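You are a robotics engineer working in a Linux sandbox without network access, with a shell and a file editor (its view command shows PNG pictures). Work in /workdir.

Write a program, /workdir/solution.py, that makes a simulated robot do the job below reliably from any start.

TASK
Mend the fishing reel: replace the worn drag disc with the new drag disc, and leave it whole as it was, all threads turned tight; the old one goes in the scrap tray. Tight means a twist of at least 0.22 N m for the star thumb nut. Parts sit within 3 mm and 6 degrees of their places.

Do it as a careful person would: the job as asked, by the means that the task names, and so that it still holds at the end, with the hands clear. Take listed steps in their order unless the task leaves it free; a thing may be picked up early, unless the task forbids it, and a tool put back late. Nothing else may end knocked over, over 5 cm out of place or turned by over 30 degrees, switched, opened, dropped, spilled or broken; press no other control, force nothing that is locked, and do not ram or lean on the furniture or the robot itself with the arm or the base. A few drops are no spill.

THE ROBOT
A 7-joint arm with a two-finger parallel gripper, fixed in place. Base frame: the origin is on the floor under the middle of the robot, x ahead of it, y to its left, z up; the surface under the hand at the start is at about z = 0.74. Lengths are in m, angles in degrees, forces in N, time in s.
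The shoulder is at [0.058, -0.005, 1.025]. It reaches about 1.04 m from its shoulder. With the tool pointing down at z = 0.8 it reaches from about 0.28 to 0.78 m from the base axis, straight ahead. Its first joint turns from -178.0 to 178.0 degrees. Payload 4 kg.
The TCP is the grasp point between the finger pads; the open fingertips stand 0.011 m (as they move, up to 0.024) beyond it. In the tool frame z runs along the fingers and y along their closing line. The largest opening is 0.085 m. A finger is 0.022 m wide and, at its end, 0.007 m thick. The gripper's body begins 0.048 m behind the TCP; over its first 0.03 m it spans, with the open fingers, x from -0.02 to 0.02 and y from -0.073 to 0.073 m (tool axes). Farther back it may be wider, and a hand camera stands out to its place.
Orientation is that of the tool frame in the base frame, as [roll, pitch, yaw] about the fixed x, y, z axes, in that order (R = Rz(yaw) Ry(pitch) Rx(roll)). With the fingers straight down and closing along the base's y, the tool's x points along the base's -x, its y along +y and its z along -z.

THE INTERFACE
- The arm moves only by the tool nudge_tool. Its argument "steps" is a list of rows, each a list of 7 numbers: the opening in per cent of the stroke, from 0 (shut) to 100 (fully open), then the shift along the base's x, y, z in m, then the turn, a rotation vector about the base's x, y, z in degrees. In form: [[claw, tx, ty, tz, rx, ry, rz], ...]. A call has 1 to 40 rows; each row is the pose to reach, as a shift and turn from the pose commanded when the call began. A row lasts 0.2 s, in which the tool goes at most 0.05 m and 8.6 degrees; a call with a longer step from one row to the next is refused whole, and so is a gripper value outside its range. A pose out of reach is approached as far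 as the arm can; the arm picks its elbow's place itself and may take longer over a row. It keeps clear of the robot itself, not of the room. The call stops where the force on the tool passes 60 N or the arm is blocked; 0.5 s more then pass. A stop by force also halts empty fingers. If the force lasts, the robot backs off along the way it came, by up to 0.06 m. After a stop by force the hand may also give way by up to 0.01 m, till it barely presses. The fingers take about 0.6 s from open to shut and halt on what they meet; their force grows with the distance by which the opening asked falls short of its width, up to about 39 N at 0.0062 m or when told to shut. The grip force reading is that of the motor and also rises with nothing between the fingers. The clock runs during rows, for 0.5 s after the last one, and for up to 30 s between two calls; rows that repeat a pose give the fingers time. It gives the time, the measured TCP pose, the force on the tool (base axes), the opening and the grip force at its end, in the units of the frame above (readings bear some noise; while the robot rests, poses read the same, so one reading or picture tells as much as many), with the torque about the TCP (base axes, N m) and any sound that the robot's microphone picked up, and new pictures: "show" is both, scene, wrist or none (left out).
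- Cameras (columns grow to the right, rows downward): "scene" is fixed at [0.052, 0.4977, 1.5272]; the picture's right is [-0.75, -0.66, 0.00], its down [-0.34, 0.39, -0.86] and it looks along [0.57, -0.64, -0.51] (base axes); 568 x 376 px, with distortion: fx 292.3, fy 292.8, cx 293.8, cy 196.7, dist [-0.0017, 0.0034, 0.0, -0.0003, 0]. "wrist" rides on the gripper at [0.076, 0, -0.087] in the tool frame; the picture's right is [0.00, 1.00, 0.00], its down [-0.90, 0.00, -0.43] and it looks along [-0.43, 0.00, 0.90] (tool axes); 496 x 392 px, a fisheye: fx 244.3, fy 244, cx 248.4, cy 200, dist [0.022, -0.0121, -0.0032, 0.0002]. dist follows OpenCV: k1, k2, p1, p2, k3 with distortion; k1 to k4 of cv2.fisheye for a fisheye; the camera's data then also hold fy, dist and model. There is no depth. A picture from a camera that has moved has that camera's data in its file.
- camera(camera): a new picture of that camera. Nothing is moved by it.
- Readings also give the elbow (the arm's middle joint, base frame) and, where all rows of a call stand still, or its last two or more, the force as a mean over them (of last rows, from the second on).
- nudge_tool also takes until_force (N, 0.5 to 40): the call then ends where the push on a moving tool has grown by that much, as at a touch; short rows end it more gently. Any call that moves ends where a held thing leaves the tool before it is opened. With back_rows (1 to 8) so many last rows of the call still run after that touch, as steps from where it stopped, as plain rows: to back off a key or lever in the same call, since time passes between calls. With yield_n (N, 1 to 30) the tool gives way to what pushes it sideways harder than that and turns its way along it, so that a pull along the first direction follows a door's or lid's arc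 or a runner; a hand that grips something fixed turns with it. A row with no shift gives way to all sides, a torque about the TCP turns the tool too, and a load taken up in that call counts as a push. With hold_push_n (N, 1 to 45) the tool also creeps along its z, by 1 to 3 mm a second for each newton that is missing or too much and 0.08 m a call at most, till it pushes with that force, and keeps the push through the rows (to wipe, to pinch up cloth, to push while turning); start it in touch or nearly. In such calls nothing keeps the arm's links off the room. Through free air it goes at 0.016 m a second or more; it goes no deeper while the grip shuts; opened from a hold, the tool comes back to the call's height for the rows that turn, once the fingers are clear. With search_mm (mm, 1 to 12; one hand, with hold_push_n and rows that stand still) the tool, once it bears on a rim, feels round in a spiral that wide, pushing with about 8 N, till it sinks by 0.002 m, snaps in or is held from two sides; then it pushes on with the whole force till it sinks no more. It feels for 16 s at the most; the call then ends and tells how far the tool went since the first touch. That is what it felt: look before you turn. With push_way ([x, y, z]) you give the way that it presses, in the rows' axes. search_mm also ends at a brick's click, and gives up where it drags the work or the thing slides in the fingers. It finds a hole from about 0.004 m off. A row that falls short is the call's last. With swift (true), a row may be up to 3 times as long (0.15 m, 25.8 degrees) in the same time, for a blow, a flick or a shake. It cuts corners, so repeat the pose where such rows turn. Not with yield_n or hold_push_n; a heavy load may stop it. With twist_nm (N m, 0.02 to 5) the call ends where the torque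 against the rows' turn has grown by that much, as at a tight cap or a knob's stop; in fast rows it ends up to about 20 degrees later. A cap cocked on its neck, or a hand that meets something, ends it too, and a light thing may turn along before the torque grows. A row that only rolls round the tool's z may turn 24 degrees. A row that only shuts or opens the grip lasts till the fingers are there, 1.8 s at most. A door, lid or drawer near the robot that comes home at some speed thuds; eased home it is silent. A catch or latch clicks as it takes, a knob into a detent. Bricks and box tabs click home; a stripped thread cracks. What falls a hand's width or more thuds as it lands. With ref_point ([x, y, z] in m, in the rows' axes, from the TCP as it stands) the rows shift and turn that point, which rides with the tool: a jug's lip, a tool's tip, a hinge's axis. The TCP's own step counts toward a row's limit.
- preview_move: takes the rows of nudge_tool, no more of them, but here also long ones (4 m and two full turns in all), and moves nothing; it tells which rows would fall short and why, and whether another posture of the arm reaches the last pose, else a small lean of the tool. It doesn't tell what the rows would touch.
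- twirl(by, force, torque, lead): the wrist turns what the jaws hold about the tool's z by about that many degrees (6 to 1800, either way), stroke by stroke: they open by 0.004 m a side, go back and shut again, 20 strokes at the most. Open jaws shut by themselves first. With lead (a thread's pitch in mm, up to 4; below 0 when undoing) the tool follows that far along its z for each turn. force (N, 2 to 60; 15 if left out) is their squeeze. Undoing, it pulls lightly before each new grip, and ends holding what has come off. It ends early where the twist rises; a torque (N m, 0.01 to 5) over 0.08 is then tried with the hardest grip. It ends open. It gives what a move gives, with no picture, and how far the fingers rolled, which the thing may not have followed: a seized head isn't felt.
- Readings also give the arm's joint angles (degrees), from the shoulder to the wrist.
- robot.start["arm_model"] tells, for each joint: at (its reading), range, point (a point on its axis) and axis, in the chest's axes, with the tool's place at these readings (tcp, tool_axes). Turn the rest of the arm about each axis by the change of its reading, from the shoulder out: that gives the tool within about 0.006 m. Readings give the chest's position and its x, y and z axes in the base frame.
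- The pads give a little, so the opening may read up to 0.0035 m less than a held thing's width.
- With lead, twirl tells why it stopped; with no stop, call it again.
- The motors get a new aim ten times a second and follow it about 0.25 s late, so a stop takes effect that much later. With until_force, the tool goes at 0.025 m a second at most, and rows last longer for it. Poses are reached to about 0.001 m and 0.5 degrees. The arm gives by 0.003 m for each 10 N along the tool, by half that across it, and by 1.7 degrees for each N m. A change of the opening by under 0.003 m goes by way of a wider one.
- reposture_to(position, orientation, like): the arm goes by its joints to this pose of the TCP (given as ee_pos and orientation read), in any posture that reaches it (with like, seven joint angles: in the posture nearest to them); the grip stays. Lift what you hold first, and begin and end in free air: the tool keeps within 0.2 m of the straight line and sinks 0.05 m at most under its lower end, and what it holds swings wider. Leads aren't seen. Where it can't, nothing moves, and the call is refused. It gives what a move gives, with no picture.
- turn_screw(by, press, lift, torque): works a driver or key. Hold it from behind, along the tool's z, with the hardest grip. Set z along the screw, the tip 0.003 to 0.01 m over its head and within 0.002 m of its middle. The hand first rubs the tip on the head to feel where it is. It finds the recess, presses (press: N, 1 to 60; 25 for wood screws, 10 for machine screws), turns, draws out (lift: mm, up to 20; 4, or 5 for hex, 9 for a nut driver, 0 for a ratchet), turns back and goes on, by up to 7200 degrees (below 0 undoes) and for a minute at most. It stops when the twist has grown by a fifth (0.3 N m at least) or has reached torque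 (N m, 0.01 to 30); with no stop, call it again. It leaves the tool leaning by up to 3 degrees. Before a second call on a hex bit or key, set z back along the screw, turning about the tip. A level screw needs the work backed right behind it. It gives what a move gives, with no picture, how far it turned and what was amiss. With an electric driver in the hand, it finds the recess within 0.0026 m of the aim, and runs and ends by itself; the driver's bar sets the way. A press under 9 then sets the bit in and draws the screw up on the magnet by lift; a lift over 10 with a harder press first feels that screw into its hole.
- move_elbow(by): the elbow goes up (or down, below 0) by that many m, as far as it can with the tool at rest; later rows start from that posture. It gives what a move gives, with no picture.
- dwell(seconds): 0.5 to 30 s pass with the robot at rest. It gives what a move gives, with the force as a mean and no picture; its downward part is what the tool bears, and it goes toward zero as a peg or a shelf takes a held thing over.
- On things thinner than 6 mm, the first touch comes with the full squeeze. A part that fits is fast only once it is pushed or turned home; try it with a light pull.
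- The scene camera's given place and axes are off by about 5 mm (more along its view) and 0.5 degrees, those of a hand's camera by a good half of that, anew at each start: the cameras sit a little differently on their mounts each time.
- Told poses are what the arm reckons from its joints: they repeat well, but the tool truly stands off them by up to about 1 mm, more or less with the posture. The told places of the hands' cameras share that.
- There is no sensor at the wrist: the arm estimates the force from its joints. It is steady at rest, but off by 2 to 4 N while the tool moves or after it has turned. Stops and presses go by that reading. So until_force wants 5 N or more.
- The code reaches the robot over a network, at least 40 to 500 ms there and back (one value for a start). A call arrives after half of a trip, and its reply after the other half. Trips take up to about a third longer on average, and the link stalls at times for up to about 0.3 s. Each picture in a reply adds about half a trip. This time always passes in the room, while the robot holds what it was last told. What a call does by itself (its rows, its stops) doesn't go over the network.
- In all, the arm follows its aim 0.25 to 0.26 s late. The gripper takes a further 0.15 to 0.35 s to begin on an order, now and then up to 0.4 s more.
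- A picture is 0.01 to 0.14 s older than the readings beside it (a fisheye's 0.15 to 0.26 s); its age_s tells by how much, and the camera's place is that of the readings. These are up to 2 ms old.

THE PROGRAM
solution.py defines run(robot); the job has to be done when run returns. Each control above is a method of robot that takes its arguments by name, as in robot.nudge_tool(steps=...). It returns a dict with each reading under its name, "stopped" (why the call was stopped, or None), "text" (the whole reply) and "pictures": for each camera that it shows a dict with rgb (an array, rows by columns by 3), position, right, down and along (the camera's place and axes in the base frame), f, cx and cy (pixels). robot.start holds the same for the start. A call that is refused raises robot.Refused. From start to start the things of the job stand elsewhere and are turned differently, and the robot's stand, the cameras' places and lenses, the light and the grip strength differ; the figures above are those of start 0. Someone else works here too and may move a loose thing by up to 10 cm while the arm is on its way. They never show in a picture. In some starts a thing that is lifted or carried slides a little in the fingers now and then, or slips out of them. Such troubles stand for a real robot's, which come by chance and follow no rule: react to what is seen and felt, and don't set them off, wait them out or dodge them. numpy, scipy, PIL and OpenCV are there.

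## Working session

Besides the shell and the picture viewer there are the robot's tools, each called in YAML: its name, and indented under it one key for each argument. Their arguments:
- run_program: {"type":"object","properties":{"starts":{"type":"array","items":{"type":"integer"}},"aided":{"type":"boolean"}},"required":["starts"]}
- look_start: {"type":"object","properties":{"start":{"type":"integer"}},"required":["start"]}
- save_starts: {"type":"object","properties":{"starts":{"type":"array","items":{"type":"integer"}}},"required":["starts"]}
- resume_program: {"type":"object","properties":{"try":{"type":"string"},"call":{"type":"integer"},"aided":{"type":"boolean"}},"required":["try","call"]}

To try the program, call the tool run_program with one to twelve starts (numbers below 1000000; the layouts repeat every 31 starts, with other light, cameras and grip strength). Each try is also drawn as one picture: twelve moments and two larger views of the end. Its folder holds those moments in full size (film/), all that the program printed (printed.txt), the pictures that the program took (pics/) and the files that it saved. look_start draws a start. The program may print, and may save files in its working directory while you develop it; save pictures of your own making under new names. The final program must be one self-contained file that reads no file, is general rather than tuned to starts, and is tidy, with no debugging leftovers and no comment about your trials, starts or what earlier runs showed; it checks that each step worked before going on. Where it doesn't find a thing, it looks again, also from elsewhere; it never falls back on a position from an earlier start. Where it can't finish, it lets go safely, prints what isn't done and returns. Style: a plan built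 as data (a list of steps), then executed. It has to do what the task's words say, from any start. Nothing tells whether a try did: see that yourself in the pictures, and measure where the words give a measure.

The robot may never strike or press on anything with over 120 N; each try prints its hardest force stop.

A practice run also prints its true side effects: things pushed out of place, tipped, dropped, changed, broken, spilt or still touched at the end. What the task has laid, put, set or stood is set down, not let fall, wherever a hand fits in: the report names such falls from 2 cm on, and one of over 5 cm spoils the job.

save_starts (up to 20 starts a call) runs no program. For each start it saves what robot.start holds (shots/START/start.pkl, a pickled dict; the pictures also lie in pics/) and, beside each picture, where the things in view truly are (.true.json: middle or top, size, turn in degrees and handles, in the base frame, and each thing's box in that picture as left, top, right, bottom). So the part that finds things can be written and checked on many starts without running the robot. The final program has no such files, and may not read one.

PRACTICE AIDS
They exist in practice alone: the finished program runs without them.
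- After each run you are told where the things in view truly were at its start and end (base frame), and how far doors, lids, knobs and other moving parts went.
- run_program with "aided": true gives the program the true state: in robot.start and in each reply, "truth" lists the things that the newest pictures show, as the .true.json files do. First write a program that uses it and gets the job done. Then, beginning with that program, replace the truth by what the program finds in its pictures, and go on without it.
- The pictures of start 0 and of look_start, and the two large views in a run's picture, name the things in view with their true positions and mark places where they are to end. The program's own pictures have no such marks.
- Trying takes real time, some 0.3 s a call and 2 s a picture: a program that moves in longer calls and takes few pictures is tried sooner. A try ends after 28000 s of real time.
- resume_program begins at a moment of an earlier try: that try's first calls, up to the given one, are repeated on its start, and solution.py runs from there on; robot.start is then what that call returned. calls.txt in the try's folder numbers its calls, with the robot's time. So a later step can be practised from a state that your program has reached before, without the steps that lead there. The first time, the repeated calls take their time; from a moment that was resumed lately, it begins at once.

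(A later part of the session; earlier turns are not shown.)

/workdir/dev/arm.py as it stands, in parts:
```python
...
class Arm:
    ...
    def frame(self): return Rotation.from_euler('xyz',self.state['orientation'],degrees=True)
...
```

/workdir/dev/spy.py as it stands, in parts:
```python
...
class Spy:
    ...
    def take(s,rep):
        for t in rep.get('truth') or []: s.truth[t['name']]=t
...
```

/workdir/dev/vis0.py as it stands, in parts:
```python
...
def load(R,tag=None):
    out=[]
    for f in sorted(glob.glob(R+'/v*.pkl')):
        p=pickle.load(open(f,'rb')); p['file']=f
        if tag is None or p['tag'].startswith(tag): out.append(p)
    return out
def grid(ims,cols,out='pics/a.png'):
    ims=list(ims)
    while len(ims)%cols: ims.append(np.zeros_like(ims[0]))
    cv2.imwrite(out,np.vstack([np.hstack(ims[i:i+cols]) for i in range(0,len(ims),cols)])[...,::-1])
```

```bash
mkdir -p /workdir/src; cd /workdir; cat > src/a_geometry.py <<'E'
"""Mend the fishing reel: replace its worn drag disc with the new one.

The job is the list PLAN at the end of this file. Every step checks its own
result, and is tried again from what is then seen and felt if that check fails.
Lengths are in metres and angles in degrees, in the base frame.
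"""
from dataclasses import dataclass
from itertools import product

import cv2
import numpy as np
from scipy.optimize import least_squares
from scipy.spatial.transform import Rotation

TABLE = 0.74        # height of the table top
CARRY = 0.895       # TCP height at which a held part clears the reel
OVERHEAD = 1.08     # TCP height at which the hand clears all on the table
UP = np.array([0.0, 0.0, 1.0])


class Mishap(Exception):
    """A step did not work this time."""


# ---------------------------------------------------------------- geometry

def wrap(angle, period=360.0):
    return (angle + period / 2) % period - period / 2


def bearing(vector):
    return np.degrees(np.arctan2(vector[1], vector[0]))


def along(yaw):
    return np.array([np.cos(np.radians(yaw)), np.sin(np.radians(yaw)), 0.0])


def apart(a, b):
    """Distance as seen from above."""
    return np.linalg.norm((np.asarray(a) - b)[..., :2], axis=-1)


def turn(x, y, z):
    """The matrix of a rotation vector."""
    return cv2.Rodrigues(np.radians([x, y, z]))[0]


def lattice(centre, z, half, cell):
    """A level square of points: x grows along a row and y from row to row."""
    steps = np.arange(-round(half / cell), round(half / cell) + 1) * cell
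    x, y = np.meshgrid(centre[0] + steps, centre[1] + steps)
    return np.dstack([x, y, np.full_like(x, z)])


def round_kernel(radius):
    size = 2 * round(radius) + 1
    return cv2.getStructuringElement(cv2.MORPH_ELLIPSE, (size, size))


def drum(radius, foot, top, x=0.0, sides=20):
    """The corners of an upright cylinder."""
    return np.array([radius * along(360 * k / sides) + [x, 0, z]
                     for k in range(sides) for z in (foot, top)])


def block(xs, ys, zs):
    """The points of a box, from the values that x, y and z take."""
    return np.array(list(product(xs, ys, zs)))


class Pose:
    """A place, a turn about the upright, and then a lean about a level axis."""

    def __init__(self, place, yaw=0.0, lean=(0.0, 0.0)):
        self.place = np.array(place, float)
        self.yaw = float(yaw)
        self.lean = np.array(lean, float)
        self.axes = turn(*self.lean, 0.0) @ turn(0.0, 0.0, self.yaw)

    @classmethod
    def from_numbers(cls, numbers):
        return cls(numbers[:3], numbers[3], numbers[4:])

    @classmethod
    def from_axes(cls, place, axes, yaw_near):
        tilt = np.degrees(np.arccos(np.clip(axes[2, 2], -1, 1)))
        lean = tilt * along(bearing(axes[:, 2]) + 90)
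        yaw = bearing(turn(*-lean) @ axes[:, 0])
        return cls(place, yaw_near + wrap(yaw - yaw_near), lean[:2])

    @property
    def numbers(self):
        return np.array([*self.place, self.yaw, *self.lean])

    @property
    def tilt(self):
        return abs(wrap(np.linalg.norm(self.lean)))

    def spread(self, points):
        """Points given in this pose's frame, in the base frame."""
        return np.asarray(points) @ self.axes.T + self.place

    def shifted(self, by):
        return Pose(self.place + by, self.yaw, self.lean)

    def at_height(self, z):
        return self.shifted((z - self.place[2]) * UP)


E
cat > src/b_things.py <<'E'
# -------------------------------------------------------------- the things

# A colour is a range of log(red / green), of log(green / blue) and of
# log(green), each counted from the value that the table has in that picture.
TABLE_BLUE = ((-0.25, 0.13), (-0.20, 0.13), (-1.20, 9.0))
SPOOL_BLUE = ((-9.0, -0.20), (-9.0, -0.20), (-9.0, 9.0))
BROWN = ((0.45, 0.90), (0.40, 0.90), (-1.0, 0.25))
RED = ((0.85, 9.0), (-0.15, 0.65), (-9.0, 9.0))
BRASS = ((0.28, 1.05), (0.82, 9.0), (-9.0, 9.0))
SILVER = ((0.10, 0.48), (0.10, 0.50), (-0.70, 9.0))
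TAN = ((0.25, 0.65), (0.42, 1.0), (0.0, 9.0))
SOOT = ((0.25, 0.95), (0.18, 0.90), (-9.0, -0.65))

# The fixed parts of the reel, from the table under its spindle, with x toward
# the line guide.
BOARD = block((-0.066, 0.098), (-0.066, 0.066), (0.0, 0.020))
BRACKETS = tuple(block((-0.012, 0.012), (side * 0.066, side * 0.089), (0.0, 0.006))
                 for side in (-1, 1))
GUIDE = block((0.060, 0.083), (-0.034, 0.034), (0.020, 0.044))
FRAME = drum(0.058, 0.020, 0.036)
SPOOL = drum(0.050, 0.036, 0.063)
KNOBS = tuple(drum(0.008, 0.063, 0.084, x) for x in (-0.039, 0.039))
HUB = drum(0.012, 0.063, 0.071)
SPINDLE = drum(0.004, 0.071, 0.117)
REEL = (BOARD, *BRACKETS, GUIDE, FRAME, SPOOL, *KNOBS, HUB, SPINDLE)
DOTS = np.array([0.036 * along(a) + 0.063 * UP for a in (-135, -90, -45, 45, 90, 135)])
DOT_RADIUS = 0.0048
SPOOL_TOP = TABLE + 0.063
THREAD_START = TABLE + 0.100    # the nut's foot before it has caught the thread
PITCH = 0.0012
TRAY_FLOOR = TABLE + 0.004


@dataclass(frozen=True, eq=False)
class Thing:
    name: str
    colour: tuple
    solids: tuple           # convex pieces, about the middle of the thing
    period: float           # the least turn after which it looks the same
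    seat: float = 0.0       # height of its foot in the whole reel
    width: float = 0.0      # between the fingers
    hold: float = 0.0       # height of the TCP over its foot when it is held
    two_faced: bool = False  # it is the same either way up
    doubles: tuple = ()     # parts of the reel that have its colour

    @property
    def radius(self):
        return apart(np.vstack(self.solids), 0.0).max()

    @property
    def height(self):
        return 2 * np.vstack(self.solids)[:, 2].max()


WASHER = (drum(0.019, -0.0045, 0.0045, sides=10),)
STAR = (drum(0.0105, -0.006, 0.006),
        *(block((-0.023, 0.023), (-0.003, 0.003), (-0.002, 0.006)) @ turn(0.0, 0.0, a)
          for a in (0.0, 60.0, 120.0)))
CAP = Thing("spindle cap", RED, (drum(0.008, -0.0075, 0.0075),), period=18,
            seat=TABLE + 0.109, width=0.016, hold=0.0265)
NUT = Thing("star thumb nut", BRASS, STAR, period=60,
            seat=TABLE + 0.093, width=0.0435, hold=0.024)
PLATE = Thing("pressure plate", SILVER,
              (drum(0.019, -0.0065, -0.0025, sides=10), drum(0.012, -0.0025, 0.0065)),
              period=36, seat=TABLE + 0.080, width=0.024, hold=0.030,
              doubles=(*BRACKETS, GUIDE, *KNOBS, SPINDLE))
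WORN_DISC = Thing("worn drag disc", SOOT, WASHER, period=36, seat=TABLE + 0.071,
                  width=0.0375, hold=0.025, two_faced=True)
NEW_DISC = Thing("new drag disc", TAN, WASHER, period=36, seat=TABLE + 0.071,
                 width=0.0375, hold=0.025, two_faced=True)
TRAY = Thing("scrap tray", RED,
             (block((-0.0575, 0.0575), (-0.045, 0.045), (-0.011, 0.011)),), period=180)


E
cat > src/c_vision.py <<'E'
# ------------------------------------------------------------------ vision

class Lens:
    """A camera's geometry, corrected by a shift, a turn and a zoom of its mount."""

    def __init__(self, picture, mount):
        axes = np.array([picture["right"], picture["down"], picture["along"]])
        self.picture = picture
        self.eye = picture["position"] + mount[:3] @ axes
        self.axes = turn(*mount[3:6]) @ axes
        self.focal = np.array([picture["f"], picture.get("fy", picture["f"])]) * (1 + mount[6])
        self.centre = np.array([picture["cx"], picture["cy"]])

    def project(self, points):
        seen = (points - self.eye) @ self.axes.T
        off_axis = np.hypot(seen[..., 0], seen[..., 1]) + 1e-12
        if self.picture.get("model") == "fisheye":
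            angle = np.arctan2(off_axis, seen[..., 2])
            k1, k2, k3, k4 = self.picture["dist"]
            a2 = np.minimum(angle * angle, 1.7)
            spread = angle * (1 + a2 * (k1 + a2 * (k2 + a2 * (k3 + a2 * k4))))
        else:
            spread = off_axis / np.maximum(seen[..., 2], 1e-3)
        return seen[..., :2] * (spread / off_axis)[..., None] * self.focal + self.centre

    def sample(self, image, points):
        """What an image shows at a lattice of points; zero outside it."""
        return cv2.remap(image, self.project(points).astype(np.float32), None, cv2.INTER_LINEAR)


class View(Lens):
    """A picture. From the row `hand_row` down, the hand may hide the table."""

    def __init__(self, picture, mount, hand_row):
        super().__init__(picture, mount)
        self.hand_row = hand_row
        self.rgb = picture["rgb"].astype(np.float32)
        red, green, blue = cv2.split(np.log(cv2.GaussianBlur(self.rgb, (0, 0), 0.7) + 8))
        tones = np.dstack([red - green, green - blue, green])
        bluish = (abs(blue - red - 0.65) < 0.35) & (abs(green - 4.5) < 0.75)
        self.tones = tones - np.median(tones[bluish] if bluish.any() else tones[0], axis=0)

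    def match(self, colour):
        """Per pixel, from -1 (another colour) to 1 (this colour); 0 where hidden."""
        low, high = np.array(colour, np.float32).T
        inside = np.minimum(self.tones - low, high - self.tones).min(axis=2)
        evidence = np.clip(inside / 0.08, -1, 1)
        evidence[self.hand_row:] = 0
        return evidence


def fill_hull(image, pixels, value):
    hull = cv2.convexHull(np.round(16 * np.clip(pixels, -2000, 2000)).astype(np.int32))
    cv2.fillConvexPoly(image, hull, value, shift=4)


def peaks(score, spacing, least):
    """Rows and columns of the local maxima of a map, the highest first."""
    found = np.argwhere((score == cv2.dilate(score, round_kernel(spacing))) & (score > least))
    return sorted(map(tuple, found), key=lambda cell: -score[cell])


def reel_hints(view):
    """Places where a picture shows the spool's blue together with the board's brown."""
    cell = 0.005
    points = lattice((0.3, 0.0), TABLE + 0.05, 0.9, cell)

    def share(colour, blur):
        seen = (view.sample(view.match(colour), points) > 0).astype(np.float32)
        return cv2.GaussianBlur(seen, (0, 0), blur / cell)

    in_reach = abs(apart(points, 0.0) - 0.58) < 0.3
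    score = share(SPOOL_BLUE, 0.03) * np.minimum(share(BROWN, 0.05), 0.05) * in_reach
    return [points[cell] for cell in peaks(score, 20, 0.002)[:2]]


def find_dots(view, near):
    """The middles of the black dots that are seen whole on the blue spool."""
    cell, half = 0.0005, 16
    points = lattice(near, SPOOL_TOP, 0.11, cell)
    red, _, blue = cv2.split(view.sample(view.rgb, points))
    on_spool = view.sample(view.match(SPOOL_BLUE), points) > 0
    radii = apart(lattice((0, 0), 0, half * cell, cell), 0.0)
    dot = np.clip((radii - DOT_RADIUS) / 0.0015, -0.5, 0.5).astype(np.float32)
    score = cv2.matchTemplate(np.maximum(blue - red, 0), dot, cv2.TM_CCOEFF_NORMED)
    rim = abs(radii - 0.0072) < 0.0008

    def summit(before, at, after):
        return cell * (before - after) / (2 * min(before - 2 * at + after, -1e-6))

    return np.array([
        points[i + 1 + half, j + 1 + half]
        + [summit(*score[i + 1, j:j + 3]), summit(*score[i:i + 3, j + 1]), 0]
        for i, j in peaks(score[1:-1, 1:-1], 7, 0.75)
        if on_spool[i + 1:i + 2 + 2 * half, j + 1:j + 2 + 2 * half][rim].mean() > 0.95
    ]).reshape(-1, 3)


def pair_dots(dots, reel, within):
    """The dots that lie where this pose of the reel has one, and which ones they are."""
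    gaps = apart(dots[:, None], reel.spread(DOTS))
    near = gaps.min(axis=1) < within
    return dots[near], DOTS[gaps.argmin(axis=1)[near]]


def recognise_reel(view, near):
    """The reel's pose from its ring of dots and the long end of its board, or None."""
    dots = find_dots(view, near)
    if len(dots) < 4:
        return None
    guesses = [Pose(dot - turn(0.0, 0.0, yaw) @ own, yaw)
               for dot, own, yaw in product(dots, DOTS, np.arange(0.0, 180.0, 3.0))]
    reel = min(guesses, key=lambda guess: np.minimum(
        apart(dots[:, None], guess.spread(DOTS)).min(axis=1), 0.006).sum())
    if len(pair_dots(dots, reel, 0.004)[0]) < 5:
        return None
    corners = block((0.078, 0.084, 0.090), (-0.056, -0.048, 0.048, 0.056), (0.02,))
    brown = view.match(BROWN)
    return max((reel, Pose(reel.place, reel.yaw + 180)),
               key=lambda guess: view.sample(brown, guess.spread(corners)[None]).sum())


def calibrate(views, reel):
    """The camera's mount and the reel's pose that explain the dots in all views."""
    sights = []
    for view in views:
        dots, own = pair_dots(find_dots(view, reel.place), reel, 0.013)
        sights.append((view.picture, view.project(dots), own))
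    if sum(len(own) >= 3 for _, _, own in sights) < len(views) - 2:
        raise Mishap("too few of the spool's dots were seen")
    doubt = np.array([0.003] * 3 + [0.3] * 3 + [0.005] + [0.01] * 2 + [5.0])

    def unpack(values):
        return values[:7], Pose(reel.place + [*values[7:9], 0], reel.yaw + values[9])

    def errors(values):
        mount, pose = unpack(values)
        pixels = [Lens(picture, mount).project(pose.spread(own)) - seen
                  for picture, seen, own in sights]
        return np.r_[np.vstack(pixels).ravel() / 0.25, values / doubt]

    best = least_squares(errors, np.zeros(10), x_scale=doubt, loss="soft_l1")
    if np.median(abs(best.fun)) > 3:
        raise Mishap("the views of the reel disagree")
    return unpack(best.x)


class Outline:
    """Fits the outline of a thing to the evidence for its colour in some views."""
    SIZE = 160
    SLIDE = np.diag([0.003, 0.003, 0, 12, 0, 0])[[0, 1, 3]]
    RISE = np.diag([0.003, 0.003, 0.004, 12, 0, 0])[:4]
    TUMBLE = np.diag([0.003, 0.003, 0.004, 12, 16, 16])

    def __init__(self, thing, sights, near):
        self.thing = thing
        self.corners = np.vstack(thing.solids)
        self.splits = np.cumsum([len(solid) for solid in thing.solids])[:-1]
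        self.patches = []
        for view, evidence in sights:
            reach = (thing.radius + 0.018) * view.focal[0] / np.linalg.norm(near - view.eye)
            zoom = self.SIZE / (2.2 * reach)
            shift = self.SIZE / 2 - zoom * view.project(near)
            patch = cv2.warpAffine(evidence, np.c_[zoom * np.eye(2), shift], (self.SIZE,) * 2)
            self.patches.append((view, zoom, shift, patch))

    def shapes(self, pose):
        corners = pose.spread(self.corners)
        for view, zoom, shift, patch in self.patches:
            shape = np.zeros(patch.shape, np.float32)
            for pixels in np.split(view.project(corners) * zoom + shift, self.splits):
                fill_hull(shape, pixels, 1)
            yield shape, patch

    def score(self, pose):
        return sum(np.vdot(shape, patch) for shape, patch in self.shapes(pose))

    def overlap(self, pose):
        """From 0 to 1: the share of the outline and the colour round it that agree."""
        both = either = 0
        for shape, patch in self.shapes(pose):
            around = cv2.dilate(shape, np.ones((21, 21), np.uint8))
            both += shape[patch > 0].sum()
            either += around[patch > 0].sum() + shape[patch < 0].sum()
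            either += 0.3 * shape[patch == 0].sum()
        return both / max(either, 1)

    def fit(self, pose, strides):
        """Climb from a pose to the best one that the given strides lead to."""
        best = self.score(pose)
        for scale in (1, 1 / 2, 1 / 4, 1 / 8, 1 / 24):
            improved = True
            while improved:
                improved = False
                for stride in np.vstack([strides, -strides]):
                    trial = Pose.from_numbers(pose.numbers + scale * stride)
                    score = self.score(trial)
                    if score > best:
                        pose, best, improved = trial, score, True
        return pose


E
cat src/a_geometry.py src/b_things.py src/c_vision.py > dev/m.py
cat > dev/t6.py <<'E'
from m import *
import pickle,glob,json
from vis0 import grid
np.set_printoptions(suppress=True,linewidth=170,precision=3)
Z=np.zeros(7); ims=[]
for s in range(0,40):
    st=pickle.load(open(f'shots/{s}/start.pkl','rb'))
    T={}
    for f in glob.glob(f'shots/{s}/pics/*.true.json'):
        j=json.load(open(f)); j=j if isinstance(j,list) else j.get('things',j)
        for t in j: T[t['name']]=t
    c=np.array(T['reel spool']['centre']) if 'reel spool' in T else np.zeros(3)
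    a=View(st['pictures']['scene'],Z,999); b=View(st['pictures']['wrist'],Z,228)
    hb=reel_hints(b); r=recognise_reel(b,hb[0]) if hb else None
    print(s,st['pictures']['wrist']['model'],'scene',[round(float(apart(h,c)),3) for h in reel_hints(a)],'wrist',[round(float(apart(h,c)),3) for h in hb], r and (round(float(apart(r.place,c)),4),wrap(r.yaw-T['reel spool']['yaw']-90)), len(find_dots(b,c)))
    im=b.picture['rgb'].copy(); im[b.match(TABLE_BLUE)>0]//=np.array([1,1,4],np.uint8); ims.append(cv2.resize(im[:230],None,fx=.6,fy=.6,interpolation=cv2.INTER_AREA))
grid(ims,5)
E
python3 dev/t6.py
```

```text
0 fisheye scene [0.018] wrist [] None 0
1 fisheye scene [0.014] wrist [0.03] None 2
2 fisheye scene [0.016] wrist [] None 0
3 fisheye scene [0.032] wrist [0.007] None 4
4 fisheye scene [0.025] wrist [0.03] None 0
5 fisheye scene [0.021] wrist [] None 0
6 fisheye scene [0.033] wrist [0.017] None 4
7 fisheye scene [0.057] wrist [] None 0
8 fisheye scene [0.04] wrist [0.011] None 4
9 fisheye scene [0.02] wrist [0.008] None 4
10 fisheye scene [0.016] wrist [] None 0
11 fisheye scene [0.025] wrist [0.021] None 4
12 fisheye scene [0.025] wrist [0.04] None 0
13 fisheye scene [0.018] wrist [0.035] None 0
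14 fisheye scene [0.016] wrist [0.01] None 4
15 fisheye scene [0.013] wrist [0.012] None 4
16 fisheye scene [0.008] wrist [] None 0
17 fisheye scene [0.011] wrist [] None 0
18 fisheye scene [0.016] wrist [0.015] None 3
19 fisheye scene [0.017] wrist [0.013] None 4
20 fisheye scene [0.03] wrist [] None 0
21 fisheye scene [0.026] wrist [] None 0
22 fisheye scene [0.048] wrist [] None 0
23 fisheye scene [0.016] wrist [0.02] None 3
24 fisheye scene [0.014] wrist [0.02] None 4
25 fisheye scene [0.029] wrist [0.011] None 3
26 fisheye scene [0.029] wrist [] None 0
27 fisheye scene [0.016] wrist [0.01] None 4
28 fisheye scene [0.022] wrist [0.027] None 3
29 fisheye scene [0.004] wrist [] None 0
30 fisheye scene [0.016] wrist [0.015] (0.0047, 0.0) 5
31 fisheye scene [0.007] wrist [0.018] None 2
32 fisheye scene [0.014] wrist [] None 0
33 fisheye scene [0.017] wrist [] None 0
34 fisheye scene [0.021] wrist [0.01] None 4
35 fisheye scene [0.038] wrist [] None 0
36 fisheye scene [0.046] wrist [0.013] None 1
37 fisheye scene [0.044] wrist [] None 0
38 fisheye scene [0.036] wrist [0.025] None 2
39 fisheye scene [0.011] wrist [0.007] None 4
```

View /workdir/pics/a.png

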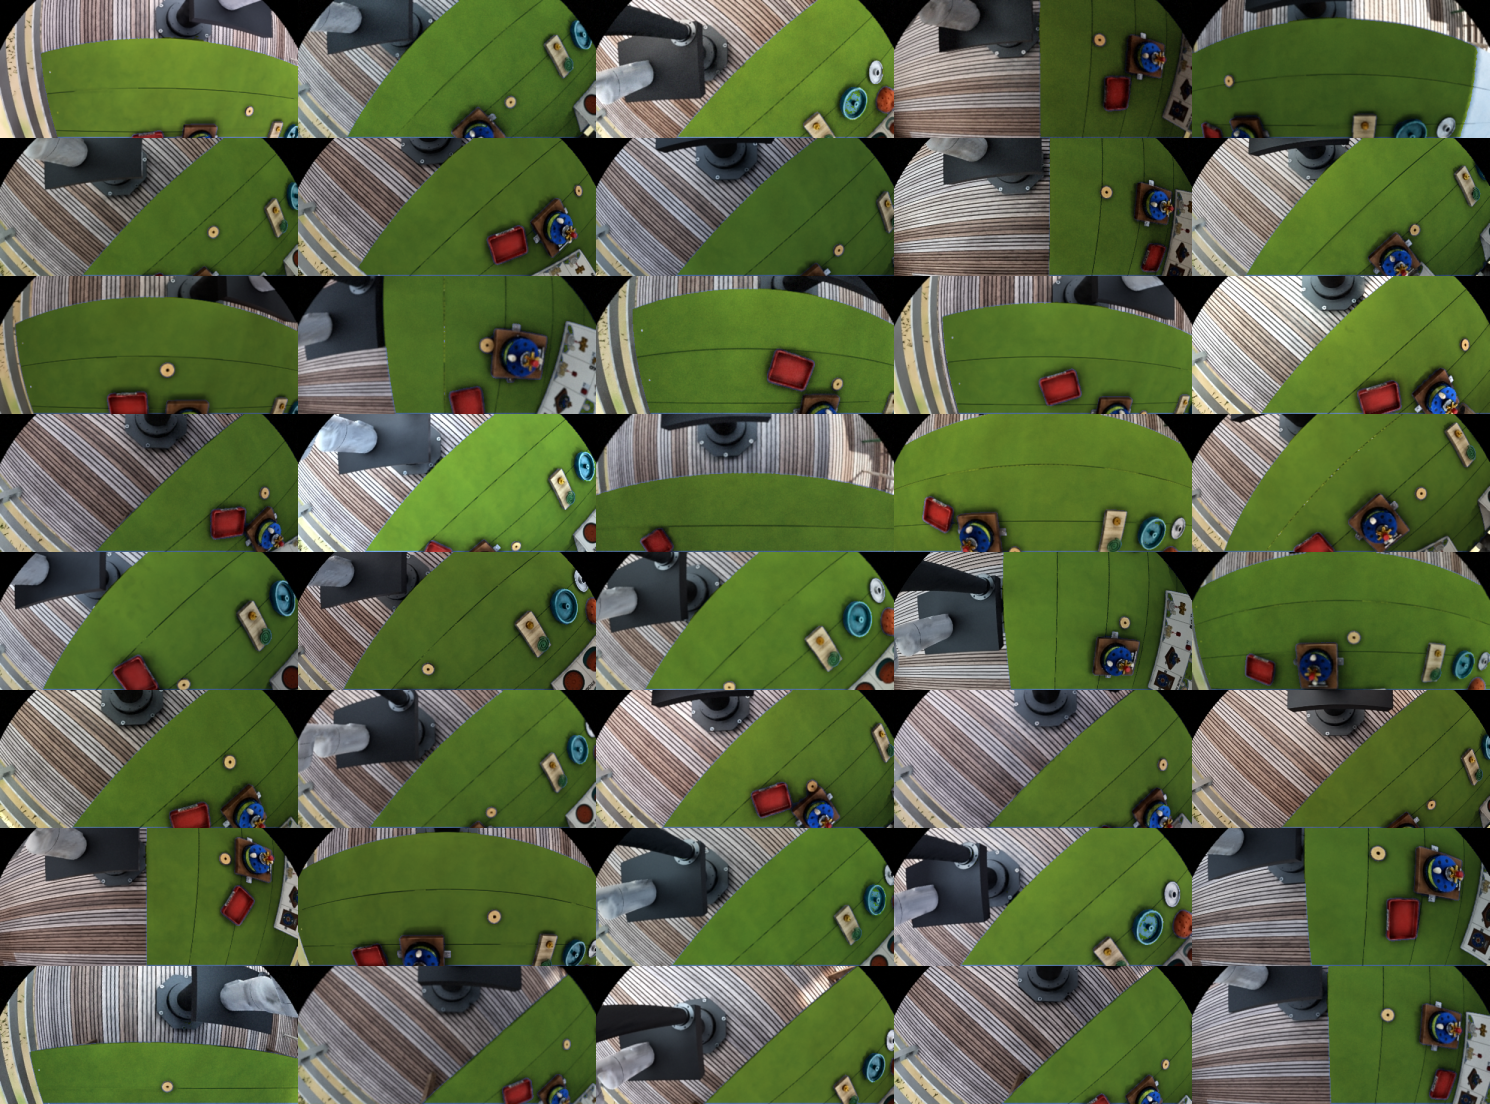

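```bash
cd /workdir; cat > dev/t7.py <<'E'
from m import *
import time
from vis0 import grid, load
np.set_printoptions(suppress=True,linewidth=170,precision=1)
Z=np.zeros(7); ims=[]
TH={t.name:t for t in(CAP,NUT,PLATE,WORN_DISC,NEW_DISC,TRAY)}
def show(o,pose):
    out=[]
    for (view,zoom,shift,_),(shape,patch) in zip(o.patches,o.shapes(pose)):
        im=cv2.warpAffine(view.picture['rgb'],np.c_[zoom*np.eye(2),shift],(160,160),flags=cv2.INTER_CUBIC); e=np.dstack([(patch*127+127).astype(np.uint8)]*3)
        cv2.drawContours(e,cv2.findContours(shape.astype(np.uint8),0,1)[0],-1,(255,0,0),1); out.append(cv2.resize(np.vstack([im,e]),None,fx=.75,fy=.75,interpolation=cv2.INTER_AREA))
    return out
if __name__=='__main__':
  for s in(1,2,3):
    R=f'runs/012_start{s}'; L=load(R); t=L[0]['known']['reel spool']
    reel=recognise_reel(View(L[0],Z,228),t['centre']); print(reel and reel.numbers*[1e3,1e3,1e3,1,1,1],t['centre'],t['yaw'])
    t0=time.time(); mount,reel=calibrate([View(p,Z,228) for p in L if p['tag'] in('cal','survey')],reel); print(mount*[1e3,1e3,1e3,1,1,1,100],reel.numbers*[1e3,1e3,1e3,1,1,1],time.time()-t0)
    for p in L:
        k,_,n=p['tag'].partition(':')
        if k in('near','on','placed'):
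            th=TH[n]; v=View(p,mount,228); tr=p['known'][n]; c=np.array([*tr['centre'][:2],tr['foot_top_z'][0]+th.height/2]); t0=time.time()
            o=Outline(th,[(v,v.match(th.colour))],c); q=o.fit(Pose(c+[.003,-.002,0]),o.SLIDE)
            if k!='on': print(' ',p['tag'],(q.place-c)*1000,round(wrap(q.yaw-tr['yaw'],th.period)),round(o.overlap(q),2),round(time.time()-t0,2))
            if k=='near': ims+=show(o,q)
        if k in('gripped','raised') and n!='worn drag disc' and int(p['file'][-8:-4])>175:
            th=TH[n]; v=View(p,mount,999); st=p['state']; A=Rotation.from_euler('xyz',st['orientation'],degrees=True).as_matrix()@np.diag([-1,1,-1])
            h=Pose.from_axes(st['ee_pos'],A,0); c=h.spread([0,0,th.height/2-th.hold])
            o=Outline(th,[(v,v.match(th.colour))],c); q=o.fit(Pose(c,h.yaw),o.SLIDE)
            print('     ',p['tag'],(q.place-c)@h.axes*1000,round(wrap(q.yaw-h.yaw,th.period)),round(o.overlap(q),2),(np.array(p['known'][n]['centre'])-c)@h.axes*1000); ims+=show(o,q)
  grid(ims,12)
E
python3 dev/t7.py
```

```text
None [0.488, 0.445, 0.799] -45.0Traceback (most recent call last):
  File "/workdir/dev/t7.py", line 17, in <module>
    t0=time.time(); mount,reel=calibrate([View(p,Z,228) for p in L if p['tag'] in('cal','survey')],reel); print(mount*[1e3,1e3,1e3,1,1,1,100],reel.numbers*[1e3,1e3,1e3,1,1,1],time.time()-t0)
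                               ~~~~~~~~~^^^^^^^^^^^^^^^^^^^^^^^^^^^^^^^^^^^^^^^^^^^^^^^^^^^^^^^^^^^^^^^^
  File "/workdir/dev/m.py", line 311, in calibrate
    dots, own = pair_dots(find_dots(view, reel.place), reel, 0.013)
                                          ^^^^^^^^^^
AttributeError: 'NoneType' object has no attribute 'place'
```

View /workdir/pics/a.png

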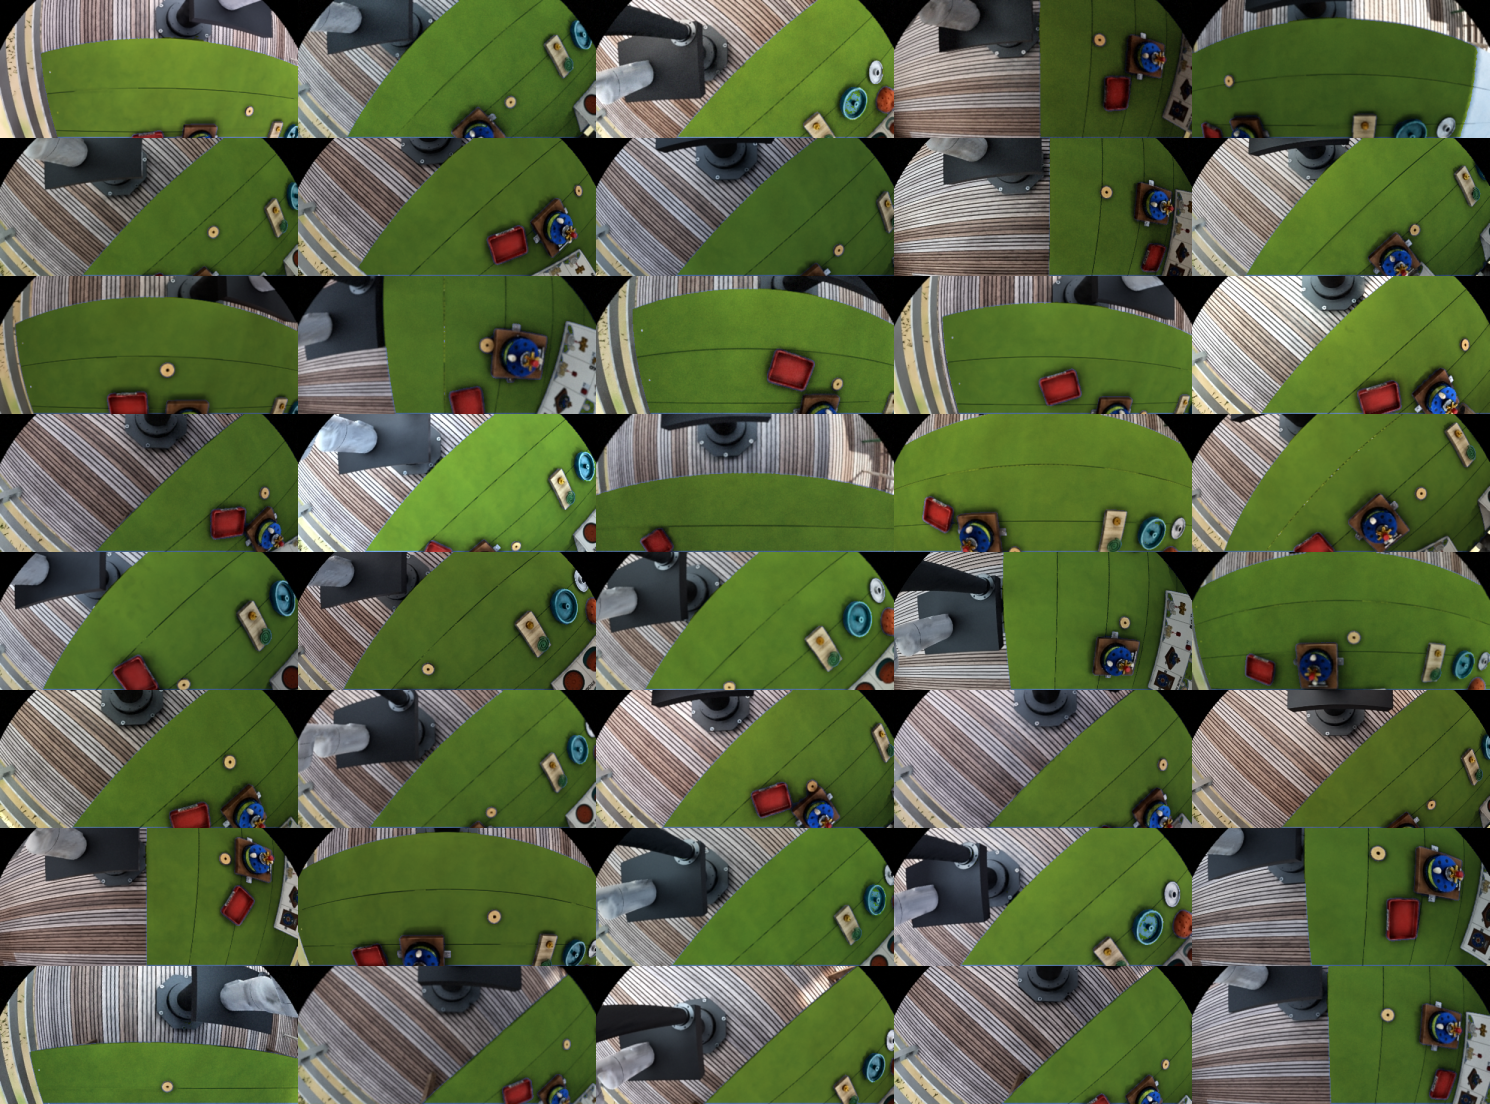

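```bash
cd /workdir; python3 - <<'E'
s=open('src/c_vision.py').read()
a=s.index('def find_dots'); b=s.index('def calibrate')
s=s[:a]+'''def dot_map(view, near, half, cell):
    """Points on the spool's top, and how much each looks like the middle of a dot."""
    points = lattice(near, SPOOL_TOP, half, cell)
    red, _, blue = cv2.split(view.sample(view.rgb, points))
    shade = np.maximum(blue - red, 0)
    on_spool = (view.sample(view.match(SPOOL_BLUE), points) > 0).astype(np.float32)
    radii = apart(lattice((0, 0), 0, 0.007, cell), 0.0)
    window, rim = radii < 0.007, abs(radii - 0.0065) < 0.0005
    dot = np.clip((radii - DOT_RADIUS) / 0.0015, -0.5, 0.5)
    dot = window * (dot - dot[window].mean()) / dot[window].std()

    def mean(image, weights, over):
        return cv2.filter2D(image, -1, weights / over.sum())

    variance = mean(shade ** 2, window, window) - mean(shade, window, window) ** 2
    likeness = mean(shade, dot, window) / np.sqrt(np.maximum(variance, 25))
    return points, likeness, mean(on_spool, rim, rim)


def find_dots(view, reel, within):
    """The spool's dots that are seen whole: their places, and those in the reel's frame."""
    cell = 0.0005
    points, likeness, whole = dot_map(view, reel.place, 0.06, cell)

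    def summit(before, at, after):
        return cell * (before - after) / (2 * min(before - 2 * at + after, -1e-6))

    dots = np.array([
        points[i, j] + [summit(*likeness[i, j - 1:j + 2]), summit(*likeness[i - 1:i + 2, j]), 0]
        for i, j in peaks(np.pad(likeness[1:-1, 1:-1], 1), 7, 0.8) if whole[i, j] > 0.93
    ]).reshape(-1, 3)
    gaps = apart(dots[:, None], reel.spread(DOTS))
    near = gaps.min(axis=1) < within
    return dots[near], DOTS[gaps.argmin(axis=1)[near]]


def recognise_reel(view, near):
    """The reel's pose from its ring of dots and the long end of its board, or None."""
    cell = 0.001
    points, likeness, whole = dot_map(view, near, 0.14, cell)
    dots = likeness * whole
    best, reel = 0.55, None
    for yaw in np.arange(0.0, 180.0, 2.0):
        offsets = np.round(Pose((0, 0, 0), yaw).spread(DOTS) / cell).astype(int)
        ring = np.mean([np.roll(dots, (-y, -x), (0, 1)) for x, y, _ in offsets], axis=0)
        if ring.max() > best:
            best = ring.max()
            reel = Pose(points.reshape(-1, 3)[ring.argmax()], yaw).at_height(TABLE)
    if reel is None:
        return None
    corners = block((0.078, 0.084, 0.090), (-0.056, -0.048, 0.048, 0.056), (0.02,))
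    brown = view.match(BROWN)
    return max((reel, Pose(reel.place, reel.yaw + 180)),
               key=lambda guess: view.sample(brown, guess.spread(corners)[None]).sum())


'''+s[b:]
s=s.replace("pair_dots(find_dots(view, reel.place), reel, 0.013)","find_dots(view, reel, 0.013)")
open('src/c_vision.py','w').write(s)
E
cat src/a_geometry.py src/b_things.py src/c_vision.py > dev/m.py
sed -i 's/, len(find_dots(b,c)))/)/; s/^grid(ims,5)//' dev/t6.py; python3 dev/t6.py | grep -v "wrist \[\]" | cut -c1-90;  python3 dev/t7.py
```

```text
1 fisheye scene [0.014] wrist [0.03] None
3 fisheye scene [0.032] wrist [0.007] (0.0045, 0.0)
4 fisheye scene [0.025] wrist [0.03] None
6 fisheye scene [0.033] wrist [0.017] (0.0082, -1.0)
8 fisheye scene [0.04] wrist [0.011] (0.0073, 0.0)
9 fisheye scene [0.02] wrist [0.008] (0.001, 1.0)
11 fisheye scene [0.025] wrist [0.021] (0.0014, 0.0)
12 fisheye scene [0.025] wrist [0.04] None
13 fisheye scene [0.018] wrist [0.035] None
14 fisheye scene [0.016] wrist [0.01] (0.0022, 1.0)
15 fisheye scene [0.013] wrist [0.012] (0.0045, 1.0)
18 fisheye scene [0.016] wrist [0.015] None
19 fisheye scene [0.017] wrist [0.013] (0.0014, -1.0)
23 fisheye scene [0.016] wrist [0.02] (0.0054, 0.0)
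24 fisheye scene [0.014] wrist [0.02] (0.0032, 0.0)
25 fisheye scene [0.029] wrist [0.011] (0.0064, -1.0)
27 fisheye scene [0.016] wrist [0.01] None
28 fisheye scene [0.022] wrist [0.027] (0.0058, 1.0)
30 fisheye scene [0.016] wrist [0.015] (0.005, 0.0)
31 fisheye scene [0.007] wrist [0.018] None
34 fisheye scene [0.021] wrist [0.01] (0.004, 0.0)
36 fisheye scene [0.046] wrist [0.013] None
38 fisheye scene [0.036] wrist [0.025] None
39 fisheye scene [0.011] wrist [0.007] (0.001, 0.0)
[487. 448. 740.  44.   0.   0.] [0.488, 0.445, 0.799] -45.0
[ 1.2 -0.1 -1.   0.4 -0.1  0.  -0.3] [486.6 445.3 740.   45.    0.    0. ] 0.3249967098236084
  placed:spindle cap [-0.7  0.3  0. ] -2 0.82 0.01
  placed:star thumb nut [-1.1 -0.5  0. ] 1 0.77 0.01
  placed:pressure plate [-2.4 -0.4  0. ] 14 0.89 0.01
  placed:worn drag disc [-2.3 -0.5  0. ] -16 0.96 0.01
  near:new drag disc [-4.9 -3.1  0. ] 8 0.81 0.01
      gripped:new drag disc [ 6.9 -1.6 -0. ] -14 0.64 [0.9 0.9 1.1]
      raised:new drag disc [ 3.2 -1.1 -0. ] 12 0.54 [0.4 0.6 1.3]
  near:pressure plate [-3.   0.2  0. ] 13 0.84 0.01
      gripped:pressure plate [ 2.6 -0.5 -0. ] 2 0.56 [0.1 1.3 0.8]
      raised:pressure plate [ 2.7 -0.5 -0. ] -6 0.55 [-0.3  0.5  0.6]
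  near:star thumb nut [-3.  -2.5  0. ] 0 0.83 0.02
      gripped:star thumb nut [ 3.  -0.6  0. ] 0 0.8 [0.5 0.9 0. ]
      raised:star thumb nut [ 3.3 -0.6  0. ] 0 0.72 [ 0.6  1.3 -0. ]
  near:spindle cap [0.  0.6 0. ] 5 0.89 0.01
      gripped:spindle cap [0.1 0.1 0. ] 0 0.78 [-1.  -0.5  1. ]
      raised:spindle cap [0. 0. 0.] 0 0.81 [-1.1 -0.4 -0.2]
[596. 339. 740.  44.   0.   0.] [0.594, 0.34, 0.799] -45.0
[-0.3 -1.   6.5  0.9  0.   0.4 -2.9] [593.3 339.6 740.   45.4   0.    0. ] 0.28430652618408203
  placed:spindle cap [0.8 0.9 0. ] -4 0.87 0.01
  placed:star thumb nut [-0.7 -0.   0. ] 0 0.77 0.01
  placed:pressure plate [-2.3 -2.7  0. ] -9 0.81 0.01
  placed:worn drag disc [-2.1 -1.9  0. ] -16 0.92 0.01
  near:new drag disc [-2.2 -1.5  0. ] 17 0.84 0.01
      gripped:new drag disc [ 3.4 -0.3  0. ] 15 0.58 [-0.1  0.1  0.7]
      raised:new drag disc [0. 0. 0.] -14 0.63 [-0.  -0.9 -0.3]
  near:pressure plate [-1.5 -2.   0. ] 9 0.77 0.01
      gripped:pressure plate [ 1.6 -1.6 -0. ] 4 0.55 [ 0.3 -0.7 -0.2]
      raised:pressure plate [1.1 0.  0. ] 3 0.52 [-0.3 -0.2  0.6]
  near:star thumb nut [-0.3 -2.9  0. ] 0 0.78 0.02
      gripped:star thumb nut [ 1.4 -0.4 -0. ] 0 0.76 [ 0.3  0.1 -0.4]
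      raised:star thumb nut [1.7 0.1 0. ] 0 0.7 [ 0.3 -0.1 -0.1]
  near:spindle cap [0.7 0.  0. ] -3 0.89 0.01
      gripped:spindle cap [-1.1  1.1 -0. ] -6 0.83 [0.4 0.1 0.7]
      raised:spindle cap [ 0.4  1.2 -0. ] -6 0.86 [0.2 0.  0.1]
[177. 614. 740.  88.   0.   0.] [0.18, 0.61, 0.799] 0.0
[ 2.7  0.1  3.4  0.3 -0.3 -0.2 -0.1] [180.4 610.1 740.   89.7   0.    0. ] 0.30813097953796387
  placed:spindle cap [0.8 0.1 0. ] -3 0.83 0.01
  placed:star thumb nut [0.4 0.4 0. ] 0 0.79 0.01
  placed:pressure plate [ 0.  -0.9  0. ] 0 0.84 0.01
  placed:worn drag disc [ 2.2 -2.   0. ] 16 0.54 0.01
  near:new drag disc [ 0.5 -2.6  0. ] -6 0.83 0.01
      gripped:new drag disc [ 4.  -0.1  0. ] 12 0.64 [-0.1  0.2  0.7]
      raised:new drag disc [0.1 0.1 0. ] 18 0.27 [-0.3 -0.5 -0.2]
  near:pressure plate [1.1 0.2 0. ] -6 0.86 0.01
      gripped:pressure plate [-0.   0.1  0. ] -6 0.51 [-0.4 -0.5 -0.5]
      raised:pressure plate [-0.   0.7 -0. ] 0 0.51 [-1.   0.4 -0.4]
  near:star thumb nut [-1.2 -1.6  0. ] 0 0.8 0.01
      gripped:star thumb nut [2.1 0.3 0. ] 0 0.73 [ 0.  -0.3  0.7]
      raised:star thumb nut [ 0.9 -0.3  0. ] 0 0.66 [-0.2 -0.4  0.6]
  near:spindle cap [ 0.8 -1.   0. ] 0 0.9 0.01
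      gripped:spindle cap [0.7 0.7 0. ] -3 0.62 [ 0.  -0.2  0.2]
      raised:spindle cap [ 0.9  0.1 -0. ] -3 0.69 [-0.5 -0.8 -0.2]
```

View /workdir/pics/a.png

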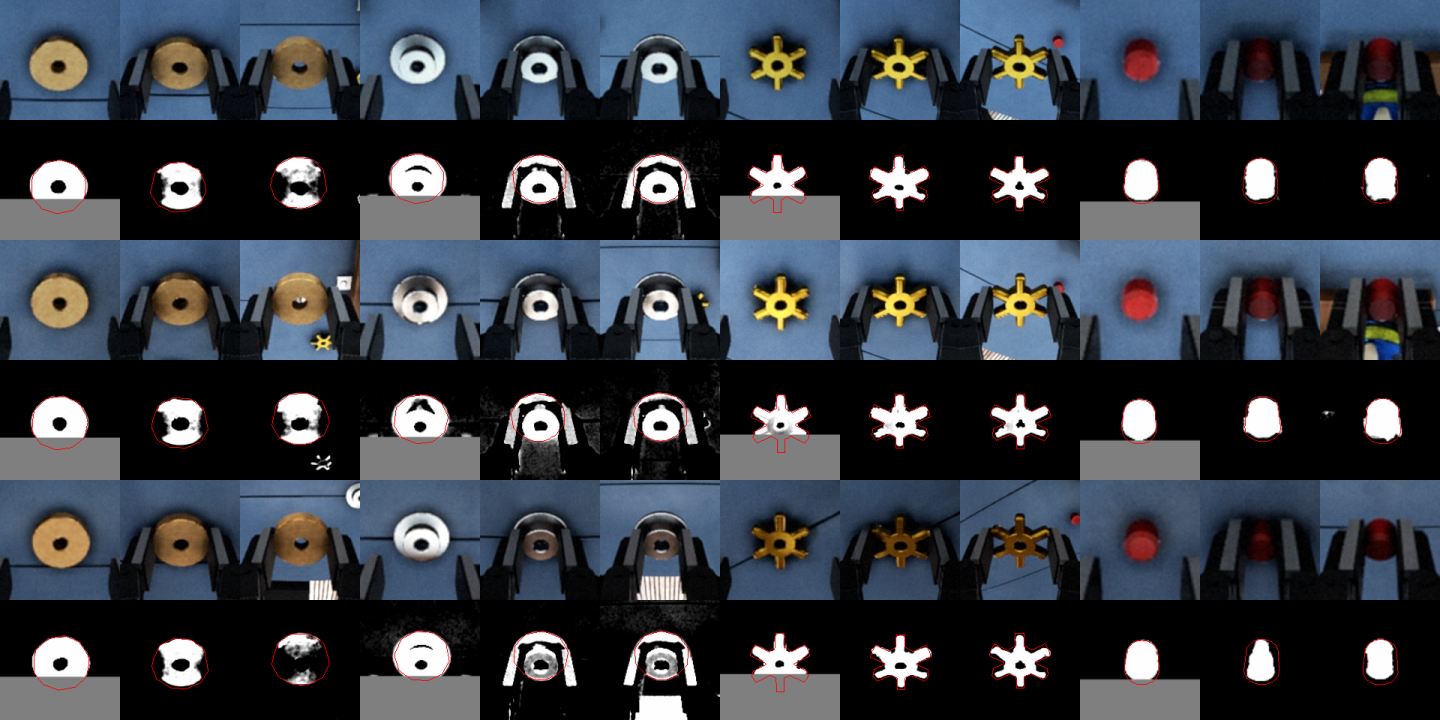

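```bash
cd /workdir; python3 dev/t2.py; cat > dev/t8.py <<'E'
from m import *
from vis0 import grid, load
np.set_printoptions(suppress=True,linewidth=170,precision=1)
Z=np.zeros(7); ims=[]
for s in(2,3):
    R=f'runs/012_start{s}'; L=load(R); t=L[0]['known']['reel spool']
    reel=recognise_reel(View(L[0],Z,228),t['centre']); P=[p for p in L if p['tag'] in('cal','survey')]
    mount,reel=calibrate([View(p,Z,228) for p in P],reel)
    for p in P:
        v=View(p,mount,228); d,own=find_dots(v,reel,.013); e=(d-reel.spread(own))*1000; print(p['state']['ee_pos'][2],[(int(bearing(o)),*x[:2].round(1).tolist()) for o,x in zip(own,e)])
        pts=lattice(reel.place,SPOOL_TOP,.052,.0005); im=v.sample(p['rgb'],pts)
        for q in d: cv2.circle(im,tuple(np.round((q-pts[0,0])[:2]/.0005).astype(int)),1,(255,255,0),-1)
        ims.append(im)
grid(ims,7)
E
python3 dev/t8.py
```

```text
runs/012_start1 174 [ 1.9 -0.3  1.7  3.5  1.4  2.5 -3.8 -1.5  0.5 -1.5  0.4 -0. ] rms 0.41
runs/012_start1 25 [ 1.2 -0.8  0.7  3.7 -1.3  0.2  2.9 -1.5  0.3 -2.8 -1.2 -0. ] rms 0.38
runs/012_start2 182 [-0.2 -0.7  7.2  2.3  1.9  2.2 -7.2 -0.7 -0.5 -5.  -0.4  0. ] rms 0.39
runs/012_start2 24 [ 0.   0.5  0.  10.7  2.6  0.7 -0.3 -0.6 -0.5  1.6  0.9 -0. ] rms 0.32
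runs/012_start3 170 [ 2.2  1.4  1.7  4.  -6.9 -0.3 -4.7  0.5  0.1  3.3 -0.1  0. ] rms 0.26
runs/012_start3 25 [ 2.6  1.   1.2  4.2 -5.2 -1.2  0.7  0.5  0.   2.1 -2.3 -0. ] rms 0.2
runs/012_start4 75 [-2.  -0.3  0.4  7.9 -2.4 -5.   1.9  1.2  0.   2.4 -2.4  0.1] rms 0.24
runs/012_start4 26 [-2.9  0.3  0.4  6.2 -6.5 -2.7 -0.7  1.2  0.   2.9  1.3 -0. ] rms 0.23
1.1 [(-135, -0.7, -0.4), (90, -0.3, -0.1), (135, -0.5, -0.4), (45, 0.1, -0.3)]
0.9997 [(90, 0.2, 0.7), (-135, 0.3, -0.1), (-45, 0.5, 0.8), (135, -0.2, 0.3), (-90, 0.7, 0.0), (45, 0.9, 0.6)]
0.9701 [(-135, -0.4, -0.1), (-90, -0.3, -0.0), (-45, -0.2, 0.2)]
0.8903 [(-135, 0.1, 0.1), (-45, 0.2, 0.2), (135, 0.1, 0.4), (-90, 0.0, 0.0)]
0.8902 [(135, -0.1, 0.2), (45, 0.1, -0.0), (-135, -0.1, 0.0), (90, -0.1, -0.0)]
0.9703 [(135, -0.3, -0.5), (90, -0.3, -0.6), (45, -0.2, -0.6)]
0.8898 [(90, -0.1, -0.2), (-90, 0.2, -0.4), (-45, 0.1, 0.1), (45, 0.3, -0.4)]
1.0994 [(-135, -0.2, -0.2)]
1.0002 [(-90, -0.0, 0.2), (90, -0.2, 0.0), (-45, -0.4, 0.1)]
0.9708 [(-90, -0.2, -0.3), (-135, -0.3, -0.2), (-45, -0.3, -0.3)]
0.8905 [(-135, 0.1, 0.1), (135, 0.1, 0.2), (-45, 0.1, -0.0), (-90, 0.1, -0.1)]
0.89 [(45, 0.2, 0.1), (90, 0.1, 0.0), (-135, -0.1, 0.3)]
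0.9698 [(90, -0.2, -0.2), (135, -0.1, 0.0), (45, -0.1, -0.2)]
0.8896 [(45, 0.0, -0.0), (90, -0.4, -0.1), (-45, 0.1, 0.1), (-90, 0.4, -0.0)]
```

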